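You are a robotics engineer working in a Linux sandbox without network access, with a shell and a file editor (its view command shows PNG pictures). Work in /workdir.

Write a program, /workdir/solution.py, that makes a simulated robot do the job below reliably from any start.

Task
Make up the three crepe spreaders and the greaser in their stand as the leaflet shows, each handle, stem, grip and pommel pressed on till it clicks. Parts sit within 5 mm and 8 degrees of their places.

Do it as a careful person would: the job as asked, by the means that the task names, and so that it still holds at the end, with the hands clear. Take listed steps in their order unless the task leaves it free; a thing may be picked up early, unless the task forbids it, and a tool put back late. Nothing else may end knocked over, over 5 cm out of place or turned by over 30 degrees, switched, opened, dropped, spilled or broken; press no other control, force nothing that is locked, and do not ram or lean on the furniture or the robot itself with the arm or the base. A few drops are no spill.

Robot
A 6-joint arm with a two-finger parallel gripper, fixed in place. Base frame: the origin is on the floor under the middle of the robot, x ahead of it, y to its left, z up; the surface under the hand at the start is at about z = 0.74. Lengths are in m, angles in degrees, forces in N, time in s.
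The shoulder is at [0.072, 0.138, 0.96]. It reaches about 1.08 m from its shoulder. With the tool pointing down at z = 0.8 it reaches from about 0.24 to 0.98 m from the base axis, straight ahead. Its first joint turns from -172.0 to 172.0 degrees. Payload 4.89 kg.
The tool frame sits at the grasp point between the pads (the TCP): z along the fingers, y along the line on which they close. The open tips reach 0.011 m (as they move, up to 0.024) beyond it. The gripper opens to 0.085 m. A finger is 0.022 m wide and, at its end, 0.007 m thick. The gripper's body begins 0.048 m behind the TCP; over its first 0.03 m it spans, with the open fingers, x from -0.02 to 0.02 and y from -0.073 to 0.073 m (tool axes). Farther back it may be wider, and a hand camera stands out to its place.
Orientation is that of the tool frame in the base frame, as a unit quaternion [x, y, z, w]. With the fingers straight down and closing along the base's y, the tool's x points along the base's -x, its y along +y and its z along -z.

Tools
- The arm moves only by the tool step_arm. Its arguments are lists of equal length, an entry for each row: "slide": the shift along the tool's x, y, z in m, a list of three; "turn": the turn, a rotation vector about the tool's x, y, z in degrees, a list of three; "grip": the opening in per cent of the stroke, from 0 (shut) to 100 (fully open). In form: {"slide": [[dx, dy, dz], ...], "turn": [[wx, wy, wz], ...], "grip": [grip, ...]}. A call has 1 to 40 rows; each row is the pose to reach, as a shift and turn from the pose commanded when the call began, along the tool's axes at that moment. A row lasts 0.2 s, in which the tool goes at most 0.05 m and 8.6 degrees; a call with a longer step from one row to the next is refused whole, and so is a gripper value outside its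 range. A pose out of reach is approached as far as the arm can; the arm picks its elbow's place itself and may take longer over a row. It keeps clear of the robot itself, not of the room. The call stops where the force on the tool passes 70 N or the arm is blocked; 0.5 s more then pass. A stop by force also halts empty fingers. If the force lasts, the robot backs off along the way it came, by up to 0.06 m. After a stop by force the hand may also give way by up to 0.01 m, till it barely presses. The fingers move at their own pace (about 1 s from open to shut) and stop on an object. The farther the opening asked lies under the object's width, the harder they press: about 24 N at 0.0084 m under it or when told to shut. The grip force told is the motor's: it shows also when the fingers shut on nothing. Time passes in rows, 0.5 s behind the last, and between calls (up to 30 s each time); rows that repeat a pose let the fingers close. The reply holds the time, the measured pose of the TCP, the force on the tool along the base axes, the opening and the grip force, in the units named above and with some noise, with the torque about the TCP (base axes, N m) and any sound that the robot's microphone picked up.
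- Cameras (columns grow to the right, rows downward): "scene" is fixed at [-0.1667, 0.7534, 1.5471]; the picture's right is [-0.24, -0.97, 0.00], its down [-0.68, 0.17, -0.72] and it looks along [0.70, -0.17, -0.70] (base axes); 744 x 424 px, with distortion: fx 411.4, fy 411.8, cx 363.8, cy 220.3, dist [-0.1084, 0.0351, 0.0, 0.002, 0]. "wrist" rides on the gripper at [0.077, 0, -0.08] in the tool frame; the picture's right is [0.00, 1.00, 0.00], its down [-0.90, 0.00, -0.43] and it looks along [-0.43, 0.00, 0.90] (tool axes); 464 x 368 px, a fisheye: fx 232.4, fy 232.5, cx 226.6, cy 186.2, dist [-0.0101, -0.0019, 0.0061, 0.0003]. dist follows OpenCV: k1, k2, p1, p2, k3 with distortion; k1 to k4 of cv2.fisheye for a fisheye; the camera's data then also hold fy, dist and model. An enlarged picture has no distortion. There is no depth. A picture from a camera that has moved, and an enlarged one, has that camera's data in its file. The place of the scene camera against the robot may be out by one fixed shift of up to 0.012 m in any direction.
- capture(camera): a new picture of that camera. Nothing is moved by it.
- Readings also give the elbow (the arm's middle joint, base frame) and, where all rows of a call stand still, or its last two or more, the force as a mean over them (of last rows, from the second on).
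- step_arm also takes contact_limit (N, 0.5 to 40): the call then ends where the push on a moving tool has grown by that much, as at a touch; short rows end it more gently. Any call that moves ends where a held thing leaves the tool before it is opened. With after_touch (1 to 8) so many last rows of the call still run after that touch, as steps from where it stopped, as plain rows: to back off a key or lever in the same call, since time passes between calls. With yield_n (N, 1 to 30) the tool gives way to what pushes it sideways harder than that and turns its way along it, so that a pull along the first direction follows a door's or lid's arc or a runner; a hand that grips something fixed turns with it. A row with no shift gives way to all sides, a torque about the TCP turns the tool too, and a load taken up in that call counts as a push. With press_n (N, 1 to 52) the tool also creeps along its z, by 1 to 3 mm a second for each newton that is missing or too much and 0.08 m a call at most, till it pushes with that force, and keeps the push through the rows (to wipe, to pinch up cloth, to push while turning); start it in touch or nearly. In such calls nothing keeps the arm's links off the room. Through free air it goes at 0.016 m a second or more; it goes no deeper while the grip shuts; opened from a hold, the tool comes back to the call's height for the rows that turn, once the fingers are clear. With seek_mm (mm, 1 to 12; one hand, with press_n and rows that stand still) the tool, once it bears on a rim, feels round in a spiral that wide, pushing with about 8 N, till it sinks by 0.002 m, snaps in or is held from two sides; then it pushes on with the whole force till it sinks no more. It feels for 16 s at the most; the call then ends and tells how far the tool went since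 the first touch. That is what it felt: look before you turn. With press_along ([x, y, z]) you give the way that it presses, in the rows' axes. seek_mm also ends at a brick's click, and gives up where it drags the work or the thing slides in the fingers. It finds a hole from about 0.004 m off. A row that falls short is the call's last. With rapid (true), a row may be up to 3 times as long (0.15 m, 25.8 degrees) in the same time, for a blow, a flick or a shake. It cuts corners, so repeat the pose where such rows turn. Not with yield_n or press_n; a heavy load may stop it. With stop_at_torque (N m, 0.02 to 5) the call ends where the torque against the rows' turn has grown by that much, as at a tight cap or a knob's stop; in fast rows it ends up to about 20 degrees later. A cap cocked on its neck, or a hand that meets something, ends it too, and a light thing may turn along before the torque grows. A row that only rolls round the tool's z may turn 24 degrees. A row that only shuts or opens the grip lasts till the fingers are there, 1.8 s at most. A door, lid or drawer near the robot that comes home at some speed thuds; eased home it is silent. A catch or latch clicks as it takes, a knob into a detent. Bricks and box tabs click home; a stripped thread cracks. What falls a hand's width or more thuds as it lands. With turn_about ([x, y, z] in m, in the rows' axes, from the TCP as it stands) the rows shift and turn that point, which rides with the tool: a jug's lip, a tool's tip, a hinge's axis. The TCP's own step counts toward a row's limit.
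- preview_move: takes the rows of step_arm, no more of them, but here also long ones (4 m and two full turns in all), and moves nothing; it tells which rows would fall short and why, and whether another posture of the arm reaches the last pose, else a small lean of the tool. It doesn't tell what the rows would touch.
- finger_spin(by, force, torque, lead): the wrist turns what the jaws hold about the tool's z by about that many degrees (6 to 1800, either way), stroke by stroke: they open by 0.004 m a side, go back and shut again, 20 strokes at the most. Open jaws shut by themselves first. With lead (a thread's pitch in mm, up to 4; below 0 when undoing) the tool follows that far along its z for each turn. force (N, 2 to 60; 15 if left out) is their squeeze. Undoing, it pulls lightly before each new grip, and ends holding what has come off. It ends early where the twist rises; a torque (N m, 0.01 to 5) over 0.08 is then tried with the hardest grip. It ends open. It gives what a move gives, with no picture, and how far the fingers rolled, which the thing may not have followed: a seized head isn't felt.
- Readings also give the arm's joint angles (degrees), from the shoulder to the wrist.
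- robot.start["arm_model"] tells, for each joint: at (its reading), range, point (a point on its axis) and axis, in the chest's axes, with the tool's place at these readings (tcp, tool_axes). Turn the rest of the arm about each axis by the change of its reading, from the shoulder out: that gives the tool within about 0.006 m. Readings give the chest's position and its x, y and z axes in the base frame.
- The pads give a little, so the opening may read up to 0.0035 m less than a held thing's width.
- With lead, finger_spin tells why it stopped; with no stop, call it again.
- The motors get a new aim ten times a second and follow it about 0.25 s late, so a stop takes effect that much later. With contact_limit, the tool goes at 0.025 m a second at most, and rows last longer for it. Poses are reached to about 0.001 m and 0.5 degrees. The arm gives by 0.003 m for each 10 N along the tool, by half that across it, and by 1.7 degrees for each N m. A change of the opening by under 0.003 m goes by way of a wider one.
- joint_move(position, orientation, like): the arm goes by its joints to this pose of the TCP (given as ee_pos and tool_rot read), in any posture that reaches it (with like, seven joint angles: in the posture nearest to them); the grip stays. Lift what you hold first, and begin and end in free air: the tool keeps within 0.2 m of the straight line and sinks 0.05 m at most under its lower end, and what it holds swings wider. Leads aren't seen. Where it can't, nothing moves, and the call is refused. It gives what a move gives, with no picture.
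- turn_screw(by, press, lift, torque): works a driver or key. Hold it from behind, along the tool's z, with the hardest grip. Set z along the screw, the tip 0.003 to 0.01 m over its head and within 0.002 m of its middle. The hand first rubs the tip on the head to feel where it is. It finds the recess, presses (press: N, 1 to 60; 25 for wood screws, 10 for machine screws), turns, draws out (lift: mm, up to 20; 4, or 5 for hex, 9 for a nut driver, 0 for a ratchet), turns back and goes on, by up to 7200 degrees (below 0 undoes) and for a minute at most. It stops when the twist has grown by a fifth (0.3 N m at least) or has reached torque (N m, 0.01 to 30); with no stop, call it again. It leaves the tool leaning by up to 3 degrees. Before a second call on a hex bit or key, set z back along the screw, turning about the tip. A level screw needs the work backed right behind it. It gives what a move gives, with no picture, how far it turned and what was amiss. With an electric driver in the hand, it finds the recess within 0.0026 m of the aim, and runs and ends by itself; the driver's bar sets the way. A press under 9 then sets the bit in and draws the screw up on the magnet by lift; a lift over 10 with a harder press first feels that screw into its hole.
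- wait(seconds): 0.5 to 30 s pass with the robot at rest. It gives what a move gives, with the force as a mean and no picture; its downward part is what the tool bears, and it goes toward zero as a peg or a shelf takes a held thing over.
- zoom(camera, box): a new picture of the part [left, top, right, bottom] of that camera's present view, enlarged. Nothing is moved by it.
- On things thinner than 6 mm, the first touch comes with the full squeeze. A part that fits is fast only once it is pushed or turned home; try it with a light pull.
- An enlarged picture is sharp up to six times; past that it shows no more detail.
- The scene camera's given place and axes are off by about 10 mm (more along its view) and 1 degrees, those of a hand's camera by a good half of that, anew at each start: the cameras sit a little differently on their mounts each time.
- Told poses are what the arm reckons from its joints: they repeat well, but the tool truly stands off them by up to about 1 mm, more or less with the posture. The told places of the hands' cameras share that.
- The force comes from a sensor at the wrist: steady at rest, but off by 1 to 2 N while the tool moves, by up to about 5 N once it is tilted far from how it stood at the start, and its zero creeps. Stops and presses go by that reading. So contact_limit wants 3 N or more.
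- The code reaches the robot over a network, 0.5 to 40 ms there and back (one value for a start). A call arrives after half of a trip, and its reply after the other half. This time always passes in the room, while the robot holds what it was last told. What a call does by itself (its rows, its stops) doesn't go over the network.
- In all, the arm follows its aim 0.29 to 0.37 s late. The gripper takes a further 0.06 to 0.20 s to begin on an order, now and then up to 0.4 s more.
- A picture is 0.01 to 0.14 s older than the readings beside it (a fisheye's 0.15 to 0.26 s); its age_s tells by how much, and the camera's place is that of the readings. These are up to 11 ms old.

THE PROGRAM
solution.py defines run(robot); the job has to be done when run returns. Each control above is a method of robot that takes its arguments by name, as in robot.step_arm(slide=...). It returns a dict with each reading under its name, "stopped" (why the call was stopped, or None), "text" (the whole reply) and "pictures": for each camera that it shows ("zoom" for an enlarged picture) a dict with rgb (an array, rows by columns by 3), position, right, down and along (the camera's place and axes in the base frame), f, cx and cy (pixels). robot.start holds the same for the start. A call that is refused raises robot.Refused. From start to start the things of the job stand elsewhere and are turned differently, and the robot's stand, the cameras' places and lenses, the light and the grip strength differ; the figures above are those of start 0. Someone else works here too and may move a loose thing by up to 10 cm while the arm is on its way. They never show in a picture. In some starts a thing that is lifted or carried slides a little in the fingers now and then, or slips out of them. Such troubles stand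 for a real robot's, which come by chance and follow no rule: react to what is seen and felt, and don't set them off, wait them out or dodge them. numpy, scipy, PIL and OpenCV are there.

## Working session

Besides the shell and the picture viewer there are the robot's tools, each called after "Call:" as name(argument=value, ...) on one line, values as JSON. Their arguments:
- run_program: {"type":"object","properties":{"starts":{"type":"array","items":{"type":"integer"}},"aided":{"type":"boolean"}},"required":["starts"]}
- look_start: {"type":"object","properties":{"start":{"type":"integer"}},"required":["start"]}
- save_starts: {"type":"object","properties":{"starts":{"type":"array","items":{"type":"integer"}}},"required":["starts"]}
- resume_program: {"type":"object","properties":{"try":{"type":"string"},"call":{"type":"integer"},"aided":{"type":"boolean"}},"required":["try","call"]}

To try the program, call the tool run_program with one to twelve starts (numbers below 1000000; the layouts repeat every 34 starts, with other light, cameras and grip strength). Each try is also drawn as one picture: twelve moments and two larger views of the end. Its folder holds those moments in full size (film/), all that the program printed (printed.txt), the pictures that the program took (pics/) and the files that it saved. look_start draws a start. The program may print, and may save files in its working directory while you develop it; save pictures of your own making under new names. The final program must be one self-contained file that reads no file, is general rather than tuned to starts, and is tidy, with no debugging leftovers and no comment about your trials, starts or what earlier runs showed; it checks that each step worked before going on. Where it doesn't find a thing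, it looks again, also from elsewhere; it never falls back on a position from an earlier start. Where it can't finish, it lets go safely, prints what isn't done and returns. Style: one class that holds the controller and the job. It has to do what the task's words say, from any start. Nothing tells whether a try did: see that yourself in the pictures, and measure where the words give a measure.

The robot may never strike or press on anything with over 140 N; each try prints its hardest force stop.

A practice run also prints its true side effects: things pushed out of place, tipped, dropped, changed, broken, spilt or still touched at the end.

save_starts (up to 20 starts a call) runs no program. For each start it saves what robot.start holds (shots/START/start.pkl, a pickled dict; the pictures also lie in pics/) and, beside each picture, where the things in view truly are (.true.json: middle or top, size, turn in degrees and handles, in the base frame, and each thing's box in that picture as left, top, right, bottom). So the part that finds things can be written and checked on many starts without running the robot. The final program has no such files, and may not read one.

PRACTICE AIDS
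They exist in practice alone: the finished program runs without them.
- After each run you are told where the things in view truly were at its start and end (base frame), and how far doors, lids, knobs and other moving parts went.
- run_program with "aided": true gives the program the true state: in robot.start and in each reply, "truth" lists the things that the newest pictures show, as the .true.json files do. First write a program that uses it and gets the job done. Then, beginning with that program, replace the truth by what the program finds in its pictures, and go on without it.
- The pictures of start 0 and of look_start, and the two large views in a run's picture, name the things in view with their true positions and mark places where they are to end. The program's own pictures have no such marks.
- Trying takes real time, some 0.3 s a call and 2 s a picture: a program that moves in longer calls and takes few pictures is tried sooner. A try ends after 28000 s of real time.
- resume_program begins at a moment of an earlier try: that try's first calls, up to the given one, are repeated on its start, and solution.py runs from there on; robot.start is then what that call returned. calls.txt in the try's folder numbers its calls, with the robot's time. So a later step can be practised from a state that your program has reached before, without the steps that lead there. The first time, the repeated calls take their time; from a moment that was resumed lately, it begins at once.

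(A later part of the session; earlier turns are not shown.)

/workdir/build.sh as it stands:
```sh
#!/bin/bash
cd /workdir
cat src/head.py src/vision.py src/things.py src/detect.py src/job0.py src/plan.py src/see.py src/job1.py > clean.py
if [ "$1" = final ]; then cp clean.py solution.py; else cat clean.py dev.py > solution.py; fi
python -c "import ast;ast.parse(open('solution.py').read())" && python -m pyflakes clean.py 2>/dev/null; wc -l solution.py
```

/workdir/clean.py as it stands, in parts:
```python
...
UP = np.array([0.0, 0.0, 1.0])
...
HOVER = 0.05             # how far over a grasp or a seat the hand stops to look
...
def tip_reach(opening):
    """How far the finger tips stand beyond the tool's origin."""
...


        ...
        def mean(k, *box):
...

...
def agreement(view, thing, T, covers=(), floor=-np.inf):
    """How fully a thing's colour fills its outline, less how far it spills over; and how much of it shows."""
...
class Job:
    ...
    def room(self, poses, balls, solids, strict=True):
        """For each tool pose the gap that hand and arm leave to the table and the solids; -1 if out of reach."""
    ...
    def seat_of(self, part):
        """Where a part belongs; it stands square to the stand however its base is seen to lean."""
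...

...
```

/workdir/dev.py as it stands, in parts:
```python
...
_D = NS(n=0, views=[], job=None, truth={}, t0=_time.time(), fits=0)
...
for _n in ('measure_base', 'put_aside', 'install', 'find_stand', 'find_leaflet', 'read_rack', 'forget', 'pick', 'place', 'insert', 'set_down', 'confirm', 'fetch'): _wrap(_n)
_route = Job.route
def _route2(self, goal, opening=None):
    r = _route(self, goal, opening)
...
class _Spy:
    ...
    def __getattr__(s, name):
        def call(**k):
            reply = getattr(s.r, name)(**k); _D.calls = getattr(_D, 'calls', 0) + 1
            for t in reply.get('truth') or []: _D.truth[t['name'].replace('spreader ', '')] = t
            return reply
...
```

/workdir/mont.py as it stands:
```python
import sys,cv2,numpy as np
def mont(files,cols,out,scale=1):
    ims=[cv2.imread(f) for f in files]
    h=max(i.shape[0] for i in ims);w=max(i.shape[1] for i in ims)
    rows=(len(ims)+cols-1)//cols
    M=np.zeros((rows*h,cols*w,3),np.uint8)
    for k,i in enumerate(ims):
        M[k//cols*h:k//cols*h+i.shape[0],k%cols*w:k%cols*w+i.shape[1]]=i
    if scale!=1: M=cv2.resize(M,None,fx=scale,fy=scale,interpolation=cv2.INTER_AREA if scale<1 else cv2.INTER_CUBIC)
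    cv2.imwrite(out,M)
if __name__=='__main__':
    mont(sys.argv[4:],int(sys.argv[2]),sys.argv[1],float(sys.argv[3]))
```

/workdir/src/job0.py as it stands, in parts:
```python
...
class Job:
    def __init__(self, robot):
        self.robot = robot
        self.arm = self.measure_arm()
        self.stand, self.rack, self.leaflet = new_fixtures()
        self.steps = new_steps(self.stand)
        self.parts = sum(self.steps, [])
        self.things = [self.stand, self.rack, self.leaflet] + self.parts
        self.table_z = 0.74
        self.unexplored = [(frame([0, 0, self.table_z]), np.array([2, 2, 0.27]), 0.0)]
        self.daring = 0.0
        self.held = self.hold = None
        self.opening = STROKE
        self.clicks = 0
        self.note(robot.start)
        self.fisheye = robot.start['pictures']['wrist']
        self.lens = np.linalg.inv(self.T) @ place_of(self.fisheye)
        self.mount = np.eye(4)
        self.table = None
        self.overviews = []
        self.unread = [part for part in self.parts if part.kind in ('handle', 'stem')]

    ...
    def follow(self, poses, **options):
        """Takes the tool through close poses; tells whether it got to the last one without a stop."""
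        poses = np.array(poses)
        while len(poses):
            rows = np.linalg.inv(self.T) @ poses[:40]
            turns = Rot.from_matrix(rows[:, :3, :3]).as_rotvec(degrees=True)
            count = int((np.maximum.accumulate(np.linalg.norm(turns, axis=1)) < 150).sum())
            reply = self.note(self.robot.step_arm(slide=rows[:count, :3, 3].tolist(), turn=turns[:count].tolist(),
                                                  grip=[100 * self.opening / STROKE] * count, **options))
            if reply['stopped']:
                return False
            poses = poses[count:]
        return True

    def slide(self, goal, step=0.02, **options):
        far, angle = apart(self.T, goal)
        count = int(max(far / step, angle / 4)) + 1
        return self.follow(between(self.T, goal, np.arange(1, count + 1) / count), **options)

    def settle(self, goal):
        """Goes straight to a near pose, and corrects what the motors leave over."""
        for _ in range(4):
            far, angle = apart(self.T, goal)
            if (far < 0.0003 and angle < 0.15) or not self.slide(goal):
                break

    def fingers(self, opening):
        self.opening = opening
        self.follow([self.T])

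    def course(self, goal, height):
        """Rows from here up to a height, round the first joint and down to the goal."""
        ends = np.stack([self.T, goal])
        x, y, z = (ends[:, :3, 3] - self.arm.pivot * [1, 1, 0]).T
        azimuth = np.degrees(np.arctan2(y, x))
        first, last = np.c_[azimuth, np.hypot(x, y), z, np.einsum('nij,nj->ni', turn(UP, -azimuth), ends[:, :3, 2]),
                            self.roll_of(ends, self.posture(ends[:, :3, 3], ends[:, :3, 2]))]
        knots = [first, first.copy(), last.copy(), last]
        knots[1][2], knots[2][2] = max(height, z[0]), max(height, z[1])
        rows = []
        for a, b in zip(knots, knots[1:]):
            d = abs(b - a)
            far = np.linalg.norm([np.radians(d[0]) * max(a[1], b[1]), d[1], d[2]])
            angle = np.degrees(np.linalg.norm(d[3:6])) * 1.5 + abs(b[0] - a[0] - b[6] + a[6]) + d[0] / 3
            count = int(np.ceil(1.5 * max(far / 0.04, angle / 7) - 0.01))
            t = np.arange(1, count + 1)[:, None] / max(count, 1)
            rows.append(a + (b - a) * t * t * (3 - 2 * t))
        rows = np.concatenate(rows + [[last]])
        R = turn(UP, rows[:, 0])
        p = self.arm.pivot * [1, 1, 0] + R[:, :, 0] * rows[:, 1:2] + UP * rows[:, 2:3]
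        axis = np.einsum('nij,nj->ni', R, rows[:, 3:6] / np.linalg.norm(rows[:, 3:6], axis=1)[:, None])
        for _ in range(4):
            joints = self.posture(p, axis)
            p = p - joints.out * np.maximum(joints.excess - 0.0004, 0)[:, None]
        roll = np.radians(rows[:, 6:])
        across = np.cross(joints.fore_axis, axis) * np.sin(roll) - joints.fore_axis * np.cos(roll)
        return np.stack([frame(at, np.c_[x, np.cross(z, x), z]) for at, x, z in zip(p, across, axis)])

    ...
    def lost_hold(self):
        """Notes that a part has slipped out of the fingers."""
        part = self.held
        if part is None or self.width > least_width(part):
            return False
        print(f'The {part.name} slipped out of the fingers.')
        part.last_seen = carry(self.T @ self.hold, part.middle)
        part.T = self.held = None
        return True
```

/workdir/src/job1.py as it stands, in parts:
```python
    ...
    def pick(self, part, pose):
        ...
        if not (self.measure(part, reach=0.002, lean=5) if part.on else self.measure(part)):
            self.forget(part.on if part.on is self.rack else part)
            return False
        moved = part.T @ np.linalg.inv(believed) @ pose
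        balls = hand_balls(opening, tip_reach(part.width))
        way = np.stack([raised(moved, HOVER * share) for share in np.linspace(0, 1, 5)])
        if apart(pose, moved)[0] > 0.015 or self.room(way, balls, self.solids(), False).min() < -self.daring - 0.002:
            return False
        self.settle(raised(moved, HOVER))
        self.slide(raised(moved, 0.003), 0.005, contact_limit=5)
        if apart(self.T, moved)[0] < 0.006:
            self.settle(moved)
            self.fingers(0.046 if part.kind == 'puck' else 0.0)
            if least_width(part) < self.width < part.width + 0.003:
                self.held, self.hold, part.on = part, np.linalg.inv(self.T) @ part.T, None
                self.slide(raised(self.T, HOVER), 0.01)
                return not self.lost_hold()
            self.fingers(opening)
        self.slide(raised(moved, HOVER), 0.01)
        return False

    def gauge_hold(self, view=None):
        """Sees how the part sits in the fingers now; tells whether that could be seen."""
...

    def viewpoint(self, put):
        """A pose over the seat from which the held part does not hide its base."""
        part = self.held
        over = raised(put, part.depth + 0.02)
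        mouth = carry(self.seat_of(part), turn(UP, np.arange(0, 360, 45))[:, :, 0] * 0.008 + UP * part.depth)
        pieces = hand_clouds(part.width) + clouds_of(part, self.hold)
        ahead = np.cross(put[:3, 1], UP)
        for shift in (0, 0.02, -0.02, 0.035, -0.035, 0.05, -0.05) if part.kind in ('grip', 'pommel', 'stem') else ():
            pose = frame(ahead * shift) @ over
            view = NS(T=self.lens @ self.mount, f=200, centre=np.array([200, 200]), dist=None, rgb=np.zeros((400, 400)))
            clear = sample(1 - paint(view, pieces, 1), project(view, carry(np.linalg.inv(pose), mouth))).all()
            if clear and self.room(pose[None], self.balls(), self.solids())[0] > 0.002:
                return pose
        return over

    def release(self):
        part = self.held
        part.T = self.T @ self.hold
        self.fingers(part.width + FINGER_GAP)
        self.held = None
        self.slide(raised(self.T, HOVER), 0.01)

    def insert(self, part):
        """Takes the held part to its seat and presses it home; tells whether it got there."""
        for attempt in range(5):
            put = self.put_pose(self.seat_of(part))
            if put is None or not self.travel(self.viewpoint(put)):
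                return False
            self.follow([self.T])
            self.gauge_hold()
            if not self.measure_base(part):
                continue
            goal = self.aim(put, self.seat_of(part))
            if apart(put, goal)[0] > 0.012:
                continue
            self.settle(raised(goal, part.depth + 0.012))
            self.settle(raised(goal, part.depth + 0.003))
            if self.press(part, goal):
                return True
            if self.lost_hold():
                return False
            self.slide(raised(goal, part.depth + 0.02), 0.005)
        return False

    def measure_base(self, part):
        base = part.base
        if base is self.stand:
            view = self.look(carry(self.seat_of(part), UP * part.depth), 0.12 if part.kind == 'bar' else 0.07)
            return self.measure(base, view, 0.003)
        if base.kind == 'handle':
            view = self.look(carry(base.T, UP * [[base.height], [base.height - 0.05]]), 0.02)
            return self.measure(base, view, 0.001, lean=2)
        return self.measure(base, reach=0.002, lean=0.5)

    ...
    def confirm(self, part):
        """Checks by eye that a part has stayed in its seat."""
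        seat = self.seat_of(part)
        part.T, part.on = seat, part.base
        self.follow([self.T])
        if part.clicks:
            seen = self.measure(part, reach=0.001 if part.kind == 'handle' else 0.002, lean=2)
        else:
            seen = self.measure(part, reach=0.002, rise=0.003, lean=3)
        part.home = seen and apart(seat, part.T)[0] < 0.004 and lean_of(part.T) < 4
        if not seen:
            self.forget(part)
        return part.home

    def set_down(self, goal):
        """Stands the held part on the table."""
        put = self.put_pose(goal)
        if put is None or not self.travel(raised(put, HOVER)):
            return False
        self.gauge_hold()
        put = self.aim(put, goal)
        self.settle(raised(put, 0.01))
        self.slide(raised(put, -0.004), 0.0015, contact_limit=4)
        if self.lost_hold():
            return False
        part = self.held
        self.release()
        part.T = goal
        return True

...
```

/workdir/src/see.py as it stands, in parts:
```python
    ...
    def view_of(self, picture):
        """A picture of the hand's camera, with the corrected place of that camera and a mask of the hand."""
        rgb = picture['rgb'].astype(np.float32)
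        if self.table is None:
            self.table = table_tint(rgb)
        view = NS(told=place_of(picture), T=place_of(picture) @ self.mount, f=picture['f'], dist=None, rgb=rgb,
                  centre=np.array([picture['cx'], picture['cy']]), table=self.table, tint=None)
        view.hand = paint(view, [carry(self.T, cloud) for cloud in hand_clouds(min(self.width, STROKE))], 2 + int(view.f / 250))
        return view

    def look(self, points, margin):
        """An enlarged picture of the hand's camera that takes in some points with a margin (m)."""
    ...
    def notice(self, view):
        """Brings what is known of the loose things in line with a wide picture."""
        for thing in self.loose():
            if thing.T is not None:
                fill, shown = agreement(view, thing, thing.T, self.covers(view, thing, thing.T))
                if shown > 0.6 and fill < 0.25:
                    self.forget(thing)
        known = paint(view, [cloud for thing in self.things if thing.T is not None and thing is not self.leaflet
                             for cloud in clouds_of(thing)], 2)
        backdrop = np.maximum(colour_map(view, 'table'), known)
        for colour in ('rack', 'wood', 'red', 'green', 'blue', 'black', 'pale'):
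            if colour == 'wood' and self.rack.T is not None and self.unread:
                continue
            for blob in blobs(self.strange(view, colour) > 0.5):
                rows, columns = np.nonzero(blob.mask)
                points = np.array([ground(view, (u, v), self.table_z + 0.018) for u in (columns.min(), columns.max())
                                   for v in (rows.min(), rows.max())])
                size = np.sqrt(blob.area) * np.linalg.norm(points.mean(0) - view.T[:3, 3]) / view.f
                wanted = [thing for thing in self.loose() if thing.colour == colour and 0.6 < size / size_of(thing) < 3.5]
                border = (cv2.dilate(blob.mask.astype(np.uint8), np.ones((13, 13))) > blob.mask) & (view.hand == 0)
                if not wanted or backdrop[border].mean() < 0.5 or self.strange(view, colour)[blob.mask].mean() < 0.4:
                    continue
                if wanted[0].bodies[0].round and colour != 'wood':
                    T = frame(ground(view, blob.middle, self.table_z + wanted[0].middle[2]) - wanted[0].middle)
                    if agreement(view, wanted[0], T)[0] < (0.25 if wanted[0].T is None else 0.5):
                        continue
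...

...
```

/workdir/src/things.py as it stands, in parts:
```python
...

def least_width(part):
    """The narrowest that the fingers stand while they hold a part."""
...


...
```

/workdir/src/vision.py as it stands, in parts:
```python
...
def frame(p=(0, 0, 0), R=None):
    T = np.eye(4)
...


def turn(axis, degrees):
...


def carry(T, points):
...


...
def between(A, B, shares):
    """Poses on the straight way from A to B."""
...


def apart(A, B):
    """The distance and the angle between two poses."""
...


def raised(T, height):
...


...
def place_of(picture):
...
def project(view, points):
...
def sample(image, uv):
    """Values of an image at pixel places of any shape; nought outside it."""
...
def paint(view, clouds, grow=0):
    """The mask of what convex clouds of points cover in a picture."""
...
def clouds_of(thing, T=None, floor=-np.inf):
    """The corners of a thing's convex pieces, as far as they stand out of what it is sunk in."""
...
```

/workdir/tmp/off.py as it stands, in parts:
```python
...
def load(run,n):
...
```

```bash
cd /workdir; grep -v "^          fill" runs/009_start0/printed.txt | cut -c1-170 | sed -n '14,100p'; cd runs/009_start0/v; python /workdir/mont.py /workdir/tmp/a.png 5 0.7 $(ls *.jpg | sed -n '28,47p')
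```

```text
[48s c26]   v9 fit stand 1.00/366 [538.9 536.5 737.3] y69.3 l0.3 d[-0.37  0.3  -2.74] a0.3 err[-5.08 -7.4  -2.74]
[54s c29]   v10 fit stand 1.00/396 [548.1 535.5 737.9] y69.4 l0.3 d[ 0.26  2.29 -2.1 ] a0.3 err[ 3.98 -8.58 -2.1 ]
[54s c29] calibrate [ 7.44  5.28 -0.38] [ 0.31 -0.07  0.46] stand [544.3 542.8 740. ] y69.0 l0.0 cpu0.5
[60s c34]   v13 fit long bar 0.76/220 [381.4 697.8 740. ] y40.9 l0.1 d[-0.47  1.16  0.02] a1.9 err[  76.38 -181.19    0.  ]
[60s c34]   v13 fit medium bar 1.00/220 [392.9 707.7 740. ] y40.9 l0.2 d[ 1.09  0.88 -0.02] a1.1 err[ 0.84  0.73 -0.04]
[60s c34]   v13 fit short bar 0.63/220 [366.2 684.6 740. ] y40.9 l0.1 d[5.15 0.94 0.03] a7.1 err[ 63.13 -30.4    0.01]
[60s c34]   v13 fit short bar 0.48/116 [312.6 718.5 740. ] y19.4 l0.0 d[ 0.26 -0.75  0.01] a4.4 err[ 9.55  3.46 -0.01]
[60s c35]   v14 fit long bar 0.50/212 [312.7 718.5 740. ] y19.4 l0.0 d[-0.05  0.13  0.01] a4.6 err[   7.69 -160.44   -0.01]
[60s c35]   v14 fit medium bar 0.55/220 [301.4 714.6 740. ] y19.4 l0.0 d[-0.37  1.04  0.01] a4.6 err[-90.59   7.59  -0.01]
[60s c35]   v14 fit short bar 0.88/220 [304.1 715.6 739.9] y19.4 l0.1 d[ 1.45 -0.81 -0.04] a1.6 err[ 1.16  0.57 -0.06]
[60s c36]   v15 fit long bar 0.99/171 [305.2 878.7 739.9] y132.8 l0.1 d[-0.68 -1.35 -0.09] a0.8 err[ 0.12 -0.27 -0.11]
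[69s c44]   v19 fit black pommel 0.00/0 [516.1 506.6 740. ] y0.0 l0.0 d[0. 0. 0.] a0.0 err[-188.9   206.61    0.13]
[69s c45]   v20 fit black pommel 0.00/0 [509.4 582.2 740. ] y0.0 l0.0 d[0. 0. 0.] a0.0 err[-195.6   282.17    0.13]
[69s c46]   v21 fit black pommel 0.00/0 [575.6 558.2 740. ] y0.0 l0.0 d[0. 0. 0.] a0.0 err[-129.45  258.2     0.13]
[74s c50]   v23 fit rack 0.90/220 [841.8 424.1 740.1] y135.2 l0.0 d[-2.14 -1.16  0.14] a0.2 err[ 0.77 -0.92  0.13]
[74s c51]   v24 fit red grip 0.92/103 [948.3 302.9 740. ] y-0.0 l0.1 d[-0.08  0.25 -0.02] a0.1 err[ 1.26 -0.14 -0.29]
[74s c52]   v25 fit blue grip 1.00/108 [783.5 287.6 740. ] y0.0 l0.0 d[-0.14 -0.09  0.03] a0.0 err[ 0.45 -0.41 -0.24]
[74s c53]   v26 fit black pommel 0.84/170 [705.6 298.9 740.1] y0.0 l0.0 d[1.9  0.98 0.08] a0.0 err[ 0.62 -1.09  0.21]
[74s c54]   v27 fit felt puck 1.00/201 [953.9 511.8 740. ] y-0.0 l0.1 d[ 0.04 -0.54  0.02] a0.1 err[0.94 0.76 0.01]
[79s c57]   v28 fit rack 0.83/220 [842.  423.7 740.2] y135.2 l0.0 d[ 0.19 -0.37  0.09] a0.1 err[ 0.96 -1.28  0.22]
[79s c57]   v28 fit long handle 0.93/137 [819.6 446.3 748.2] y-44.8 l0.1 d[0.09 0.42 0.  ] a0.1 err[ 0.63 -0.54  0.2 ]
[79s c57]   v28 fit medium handle 1.00/116 [778.1 487.3 748.2] y-44.8 l0.1 d[ 0.21  0.04 -0.  ] a0.1 err[ 0.21 -0.59  0.66]
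[79s c57]   v28 fit short handle 1.00/84 [860.5 405.2 748.2] y-44.8 l0.2 d[ 0.13 -0.01  0.01] a0.1 err[ 0.58 -0.67  0.24]
[79s c57]   v28 fit greaser stem 0.96/57 [904.4 361.5 760.3] y-44.8 l0.2 d[-0.02 -0.03 -0.01] a0.2 err[ 0.32 -0.35  0.26]
[79s c57] read_rack  cpu0.6
[84s c61]   v30 fit green grip 1.00/104 [659.5 215.4 739.9] y-0.0 l0.1 d[-0.16  0.03 -0.05] a0.1 err[ 0.5  -0.65 -0.31]
[84s c61] survey 
      stand [544.3 542.8 740. ] y69.0 l0.0
      rack [842.  423.7 740.2] y-44.8 l0.0
      leaflet [647.6 961.8 740. ] y-46.4 l0.0
      long bar [305.2 878.7 739.9] y132.8 l0.1
      medium bar [392.9 707.7 740. ] y40.9 l0.2
      short bar [304.1 715.6 739.9] y19.4 l0.1
      long handle [819.6 446.3 748.2] y-44.8 l0.1
      medium handle [778.1 487.3 748.2] y-44.8 l0.1
      short handle [860.5 405.2 748.2] y-44.8 l0.2
      blue grip [783.5 287.6 740. ] y0.0 l0.0
      green grip [659.5 215.4 739.9] y-0.0 l0.1
      red grip [948.3 302.9 740. ] y-0.0 l0.1
      felt puck [953.9 511.8 740. ] y-0.0 l0.1
      greaser stem [904.4 361.5 760.3] y-44.8 l0.2
      black pommel [705.6 298.9 740.1] y0.0 l0.0 cpu3.2
[84s c61] survey  cpu0.0
[84s c61] plan_move long bar cost 0.6 pick [305.1 878.7 785.8] y-47.2 l179.9 put [546.6 565.5 799.9] y159.0 l180.0 cpu0.0
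[94s c65]   v32 fit long bar 0.98/220 [305.9 879.  740.2] y132.8 l0.1 d[0.71 0.28 0.27] a0.1 err[0.83 0.   0.16]
[104s c73] pick long bar True cpu0.2
[104s c74]   v33 fit long bar 0.99/138 [306.5 877.8 788.9] y133.4 l1.6 d[ 0.45 -0.27 -1.47] a1.6 err[ 1.09 -0.86 -1.12]
[104s c74] gauge_hold True hold [ 1.21 -0.5  47.3 ] axis [ -1.74   0.27 -57.27] cpu0.0
[114s c78]   v34 fit long bar 0.99/134 [548.1 565.2 793.5] y-21.1 l0.6 d[ 1.08 -0.33  1.72] a0.8 err[ 0.91 -0.69  0.5 ]
[114s c78] gauge_hold True hold [-0.23 -0.42 45.62] axis [ -0.99   0.27 -57.29] cpu0.0
[114s c79]   v35 fit stand 0.97/120 [544.5 542.9 740.2] y69.0 l0.1 d[0.24 0.13 0.17] a0.1 err[ 0.5  -1.09  0.15]
[114s c79] measure_base long bar True cpu0.0
[124s c88]     [546.6 565.5 799.9] y159.3 l179.2 F [-0.2, 0.1, -0.6] w 0.018 stopped in row 17: the force on the tool changed by as much as was ask 
[124s c88] press long bar True off [ 0.68 -0.65  0.13] cpu0.0
[124s c88] insert long bar True cpu0.1
[128s c92]   v36 fit long bar 1.00/220 [547.3 565.3 755.1] y159.1 l0.3 d[ 0.58 -0.23  0.93] a0.3 err[ 1.37 -0.63  1.08]
[128s c92] confirm long bar True cpu0.0
[128s c92] install long bar  cpu0.4
[128s c92] survey  cpu0.0
[128s c92] plan_move medium bar cost 0.2 pick [392.8 707.8 785.9] y-139.1 l179.8 put [522.8 503.1 800. ] y159.0 l180.0 cpu0.0
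[133s c96]   v38 fit medium bar 1.00/220 [393.3 706.7 740.4] y40.8 l0.2 d[ 0.42 -0.96  0.45] a0.1 err[ 1.27 -0.23  0.41]
[145s c107] pick medium bar True cpu0.2
[145s c108]   v39 fit medium bar 1.00/127 [393.8 706.5 791.1] y40.9 l0.4 d[ 0.15 -0.16  0.92] a0.5 err[ 1.68 -0.56  1.13]
[145s c108] gauge_hold True hold [ 0.17 -0.74 45.67] axis [  0.4    0.01 -57.3 ] cpu0.0
[150s c111]   v40 fit medium bar 1.00/128 [523.9 504.3 792.2] y-21.0 l0.7 d[ 0.13  0.52 -0.28] a0.4 err[ 1.16 -0.66  1.16]
[150s c111] gauge_hold True hold [ 0.38 -0.22 45.95] axis [ -0.02   0.04 -57.3 ] cpu0.0
[150s c112]   v41 fit stand 1.00/79 [544.3 543.  740.3] y69.0 l0.1 d[-0.24  0.1   0.16] a0.1 err[ 0.26 -0.99  0.32]
[150s c112] measure_base medium bar True cpu0.0
[161s c121]     [522.9 503.3 801.1] y158.8 l179.7 F [-0.2, -0.1, 0.7] w 0.018 stopped in row 16: the force on the tool changed by as much as was ask 
[161s c121] press medium bar True off [-0.06  0.12  0.79] cpu0.0
[161s c121] insert medium bar True cpu0.1
[165s c125]   v42 fit medium bar 1.00/220 [522.4 503.  755.3] y159.0 l0.3 d[-0.05 -0.18  0.97] a0.3 err[ 0.5  -1.04  1.33]
[165s c125] confirm medium bar True cpu0.0
[165s c125] install medium bar  cpu0.4
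[165s c125] survey  cpu0.0
[165s c125] plan_move short bar cost 0.3 pick [304.2 715.6 785.9] y-160.6 l179.9 put [498.6 440.6 800.3] y159.0 l180.0 cpu0.0
[169s c129]   v44 fit short bar 1.00/220 [304.9 714.5 740.4] y19.4 l0.1 d[ 0.72 -1.06  0.45] a0.1 err[ 1.88 -0.49  0.4 ]
[182s c140] pick short bar True cpu0.2
[182s c141]   v45 fit short bar 1.00/122 [304.8 714.  790.6] y19.3 l0.2 d[ 0.3  -0.2   0.46] a0.2 err[ 1.88 -0.99  0.56]
[182s c141] gauge_hold True hold [ 0.19 -0.61 45.94] axis [ -0.19   0.08 -57.3 ] cpu0.0
[186s c144]   v46 fit short bar 1.00/122 [498.7 441.6 791.6] y-21.0 l0.5 d[0.03 0.53 0.21] a0.3 err[ 0.81 -0.42  0.57]
[186s c144] gauge_hold True hold [ 0.45 -0.12 45.73] axis [ -0.46   0.12 -57.3 ] cpu0.0
[186s c145]   v47 fit stand 1.00/25 [544.4 543.4 740.3] y68.9 l0.1 d[ 0.09  0.42 -0.01] a0.1 err[ 0.35 -0.57  0.31]
[186s c145]   v47 fit stand 1.00/25 [544.4 543.4 740.3] y68.9 l0.1 d[ 0.09  0.42 -0.01] a0.1 err[ 0.35 -0.57  0.31]
[186s c145] measure_base short bar False cpu0.1
[188s c148]   v48 fit short bar 0.99/120 [498.5 440.4 792.2] y-20.9 l0.2 d[-0.2  -0.27 -0.15] a0.2 err[ 0.41 -1.58  1.21]
[188s c148] gauge_hold True hold [ 0.48 -0.43 45.89] axis [ -0.3    0.07 -57.3 ] cpu0.0
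```

View /workdir/tmp/a.png

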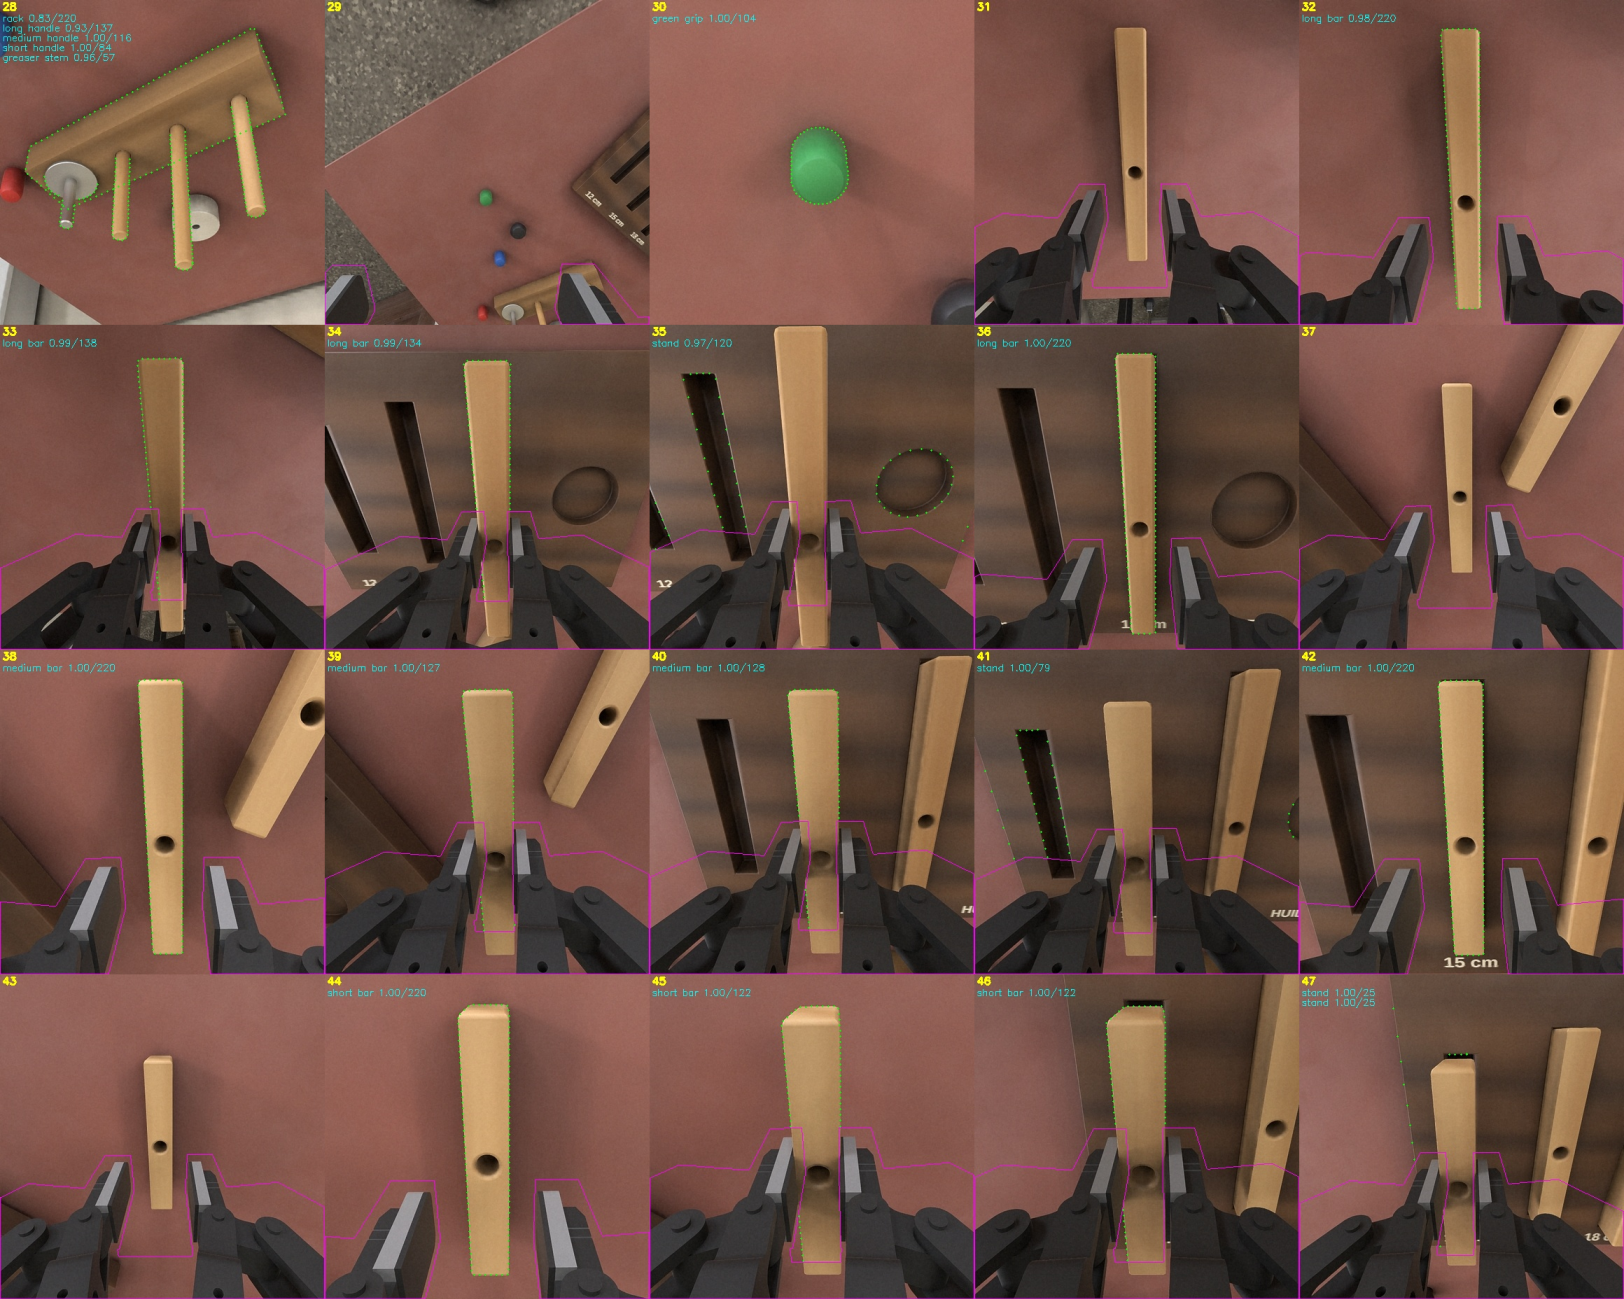

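```bash
cd /workdir; cat > tmp/t1.py <<'EOF'
exec(open('/workdir/tmp/off.py').read())
def hand_clouds(opening):
    y, tip = opening / 2, tip_reach(opening)
    knee, heel = 0.056 + opening * 0.085, -0.06 - opening * 0.2
    pieces = [[(0.011, y, tip), (0.011, y + 0.008, tip), (0.011, y, tip - 0.038), (0.011, y + 0.014, tip - 0.038)],
              [(0.0135, y + 0.006, tip - 0.038), (0.0135, y + 0.031, tip - 0.039), (0.0135, knee + 0.008, heel + 0.006), (0.0135, knee, heel - 0.01)],
              [(0.0195, y + 0.001, tip - 0.046), (0.0195, y + 0.012, tip - 0.039), (0.0195, y + 0.018, tip - 0.05), (0.0195, 0.005, -0.085), (0.0195, 0.022, -0.085)],
              [(0.017, 0, -0.06), (0.017, 0.03, -0.06), (0.036, 0, -0.085), (0.036, 0.045, -0.085)]]
    return [np.array([(sx * x, sy * y, z) for x, y, z in piece for sx in (-1, 1)]) for piece in pieces for sy in (-1, 1)]
ims=[]
for n in (31,33,35,43,45,22):
    j,v=load(9,n); im=np.ascontiguousarray((255*(v.rgb/255)**0.6).astype(np.uint8)[...,::-1])
    for k,c in enumerate(hand_clouds(j.width)):
        cv2.polylines(im,[cv2.convexHull(np.round(project(v,carry(v.told@np.linalg.inv(j.lens),c))).astype(np.int32))],True,[(0,255,0),(0,255,255),(255,255,0),(255,0,255)][k//2],1)
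    ims.append(im)
cv2.imwrite('tmp/a.png',np.vstack([np.hstack(ims[:3]),np.hstack(ims[3:])]))
EOF
python tmp/t1.py
```

```text
(no output)
```

View /workdir/tmp/a.png

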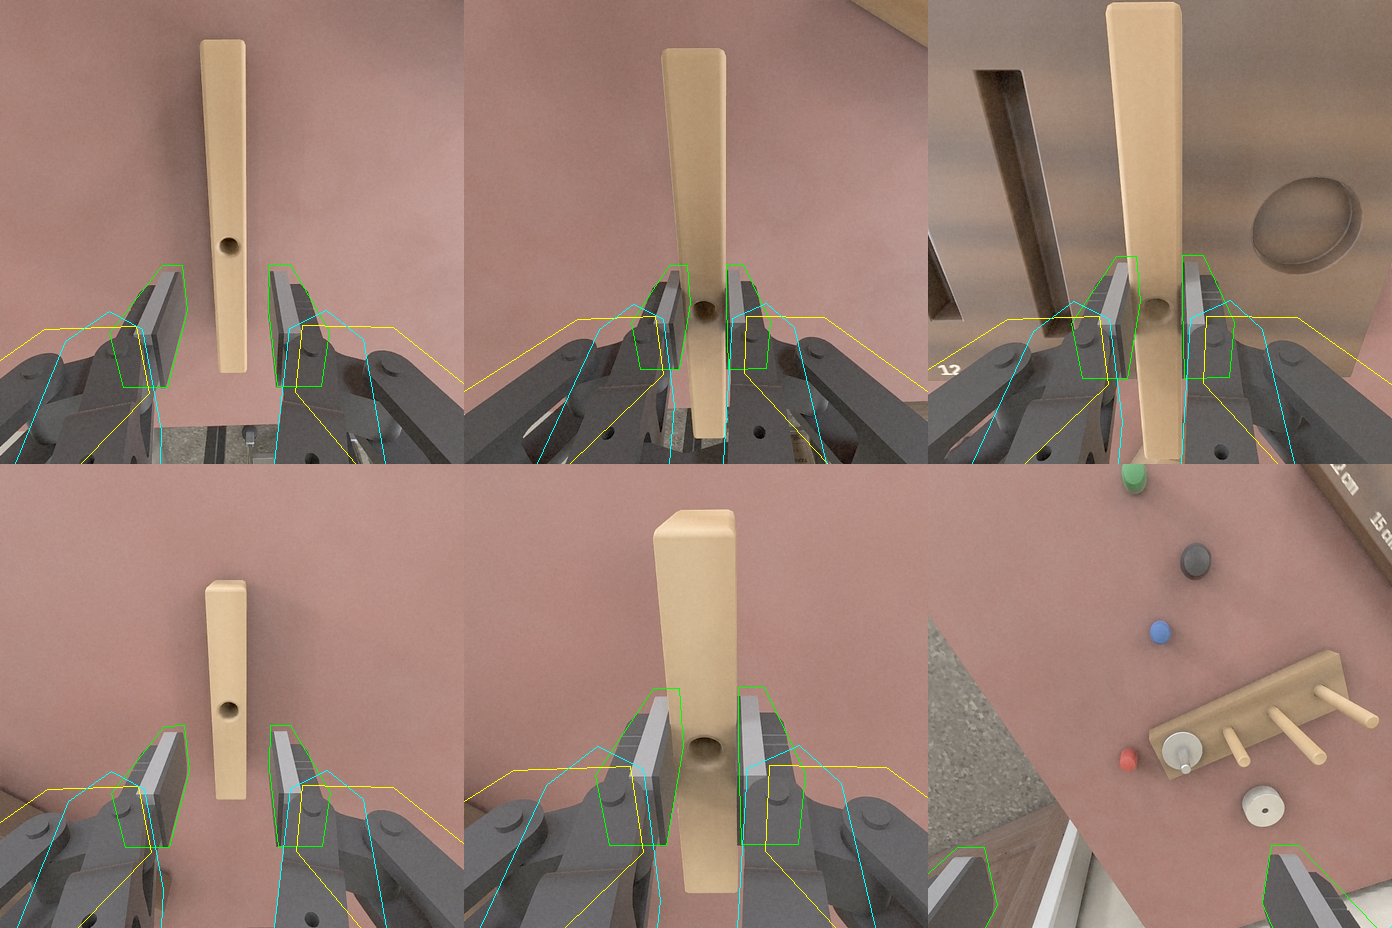

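```bash
cd /workdir; python - <<'EOF'
s=open('src/things.py').read()
a=s.index("    y, tip = opening / 2, tip_reach(opening)\n    pieces"); b=s.index("    return [np.array([(sx * x, sy * y, z) for x, y, z in piece")
s=s[:a]+'''    y, tip, knee, heel = opening / 2, tip_reach(opening), 0.056 + opening * 0.085, -0.06 - opening * 0.2
    pieces = [[(0.011, y, tip), (0.011, y + 0.008, tip), (0.011, y, tip - 0.038), (0.011, y + 0.014, tip - 0.038)],
              [(0.0135, y + 0.006, tip - 0.042), (0.0135, y + 0.031, tip - 0.042), (0.0135, knee + 0.008, heel + 0.004),
               (0.0135, knee, heel - 0.01)],
              [(0.0195, y + 0.001, tip - 0.046), (0.0195, y + 0.012, tip - 0.041), (0.0195, y + 0.018, tip - 0.05),
               (0.0195, 0.005, -0.085), (0.0195, 0.022, -0.085)],
              [(0.017, 0, -0.06), (0.017, 0.03, -0.06), (0.036, 0, -0.085), (0.036, 0.045, -0.085)]]
'''+s[b:]
open('src/things.py','w').write(s)

s=open('src/see.py').read()
s=s.replace("2 + int(view.f / 250))","2 + int(view.f / 400))")
s=s.replace('''        rgb = picture['rgb'].astype(np.float32)
        if self.table is None:''','''        rgb = picture['rgb'].astype(np.float32)
        self.T = place_of(picture) @ np.linalg.inv(self.lens)
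        if self.table is None:''')
s=s.replace('''                    self.follow([self.T])
                    return True''','''                    return True''')
s=s.replace("if agreement(view, wanted[0], T)[0] < (0.25 if wanted[0].T is None else 0.5):","if agreement(view, wanted[0], T)[0] < (0.3 if wanted[0].T is None else 0.5):")
open('src/see.py','w').write(s)

s=open('src/job0.py').read()
s=s.replace("self.lens = np.linalg.inv(self.T) @ place_of(self.fisheye)",
"""tool = frame(self.T[:3, 3], np.dot(robot.start['arm_model']['tool_axes'], robot.start['chest axes']).T)
        self.lens = np.linalg.inv(tool) @ place_of(self.fisheye)""")
s=s.replace('''        return self.follow(between(self.T, goal, np.arange(1, count + 1) / count), **options)

    def settle(self, goal):
        """Goes straight to a near pose, and corrects what the motors leave over."""
        for _ in range(4):
            far, angle = apart(self.T, goal)
            if (far < 0.0003 and angle < 0.15) or not self.slide(goal):
                break
''','''        return self.follow(between(self.T, goal, [*np.arange(1, count + 1) / count] + [1] * rest), **options)

    def settle(self, goal, within=0.0003):
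        """Goes straight to a near pose, and corrects what the motors leave over."""
        for _ in range(4):
            far, angle = apart(self.T, goal)
            if (far < within and angle < 600 * within) or not self.slide(goal, 0.01, rest=1):
                break
''')
s=s.replace("def slide(self, goal, step=0.02, **options):","def slide(self, goal, step, rest=0, **options):")
s=s.replace("rows = np.concatenate(rows + [[last]])","rows = np.concatenate(rows + [[last, last]])")
open('src/job0.py','w').write(s)

s=open('src/job1.py').read()
s=s.replace('''            return False
        self.follow([self.T])
        believed''','''            return False
        believed''')
s=s.replace('''        self.settle(raised(moved, HOVER))
        self.slide(raised(moved, 0.003), 0.005, contact_limit=5)
        if apart(self.T, moved)[0] < 0.006:
            self.settle(moved)
''','''        self.settle(raised(moved, HOVER), 0.0015)
        self.slide(moved, 0.005, contact_limit=5)
        if apart(self.T, moved)[0] < 0.004:
            self.settle(moved, 0.0007)
''')
s=s.replace("self.slide(raised(self.T, HOVER), 0.01)\n                return not","self.slide(raised(self.T, HOVER), 0.01, rest=1)\n                return not")
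s=s.replace('''        self.held = None
        self.slide(raised(self.T, HOVER), 0.01)''','''        self.held = None
        self.slide(raised(self.T, HOVER), 0.01, rest=1)''')
a=s.index("    def viewpoint"); b=s.index("    def release")
s=s[:a]+'''    def viewpoint(self, put):
        """A pose over the seat from which the held part hides the least of the place where it goes in."""
        part = self.held
        mouth = carry(self.seat_of(part), mouth_of(part))
        view = NS(T=self.lens @ self.mount, f=200, centre=np.array([220, 220]), dist=None, rgb=np.zeros((440, 440)))
        clear = 1 - paint(view, hand_clouds(part.width) + clouds_of(part, self.hold), 2)
        ahead, aside = np.cross(put[:3, 1], UP), put[:3, 1]
        shifts = np.array([ahead * a + aside * b + UP * (part.depth + c) for a in (0, -0.02, 0.02, -0.04, 0.04)
                           for b in (0, -0.03, 0.03) for c in (0.02, 0.035, 0.05)])
        poses = np.stack([frame(shift) @ put for shift in shifts])
        shown = np.array([sample(clear, project(view, carry(np.linalg.inv(pose), mouth))).mean() for pose in poses])
        balls, solids = self.balls(), self.solids()
        free = np.minimum(self.room(poses, balls, solids), self.room(np.stack(
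            [frame(shift * [0.5, 0.5, 1]) @ put for shift in shifts]), balls, solids)) > 0.004
        cost = np.linalg.norm(shifts - shifts[0], axis=1) * 5 - shown
        return poses[np.where(free, cost, np.inf).argmin()]

'''+s[b:]
s=s.replace('''            self.follow([self.T])
            self.gauge_hold()
            if not self.measure_base''','''            self.gauge_hold()
            if not self.measure_base''')
s=s.replace('''            self.settle(raised(goal, part.depth + 0.012))
''','''            self.slide(raised(goal, self.T[2, 3] - goal[2, 3]), 0.015)
''')
s=s.replace('''        part.T, part.on = seat, part.base
        self.follow([self.T])
''','''        part.T, part.on = seat, part.base
''')
s=s.replace("view = self.look(carry(self.seat_of(part), UP * part.depth), 0.12 if part.kind == 'bar' else 0.07)","view = self.look(carry(self.seat_of(part), mouth_of(part)), 0.04)")
s=s.replace("self.settle(raised(put, 0.01))","self.settle(raised(put, 0.01), 0.002)")
open('src/job1.py','w').write(s)

s=open('src/things.py').read()
s=s.replace('''def least_width(part):''','''def mouth_of(part):
    """Points round the place where a part enters its base, in the frame of the seated part."""
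    if part.kind == 'bar':
        half = part.bodies[0].cloud[:, 0].max()
        return np.array([[x, y, part.depth] for x in np.linspace(-half, half, 7) for y in (-0.01, 0.01)])
    radius = 0.028 if part.kind in ('puck', 'stem') else 0.008
    return turn(UP, np.arange(0, 360, 30))[:, :, 0] * radius + UP * part.depth


def least_width(part):''')
open('src/things.py','w').write(s)
s=open('dev.py').read()
s=s.replace('''            reply = getattr(s.r, name)(**k);''','''            if getattr(_D, 'time', 0) - getattr(_D, 'mark', 1e9) > PATIENCE: raise Exception('DEV patience')
            reply = getattr(s.r, name)(**k);''')
s=s.replace("_route = Job.route\n","""PATIENCE = 90
_install = Job.install
def _install2(self, part):
    _D.mark = _D.time; _install(self, part); _D.mark = 1e9
Job.install = _install2
_route = Job.route
""")
open('dev.py','w').write(s)
EOF
./build.sh
```

```text
1448 solution.py
```

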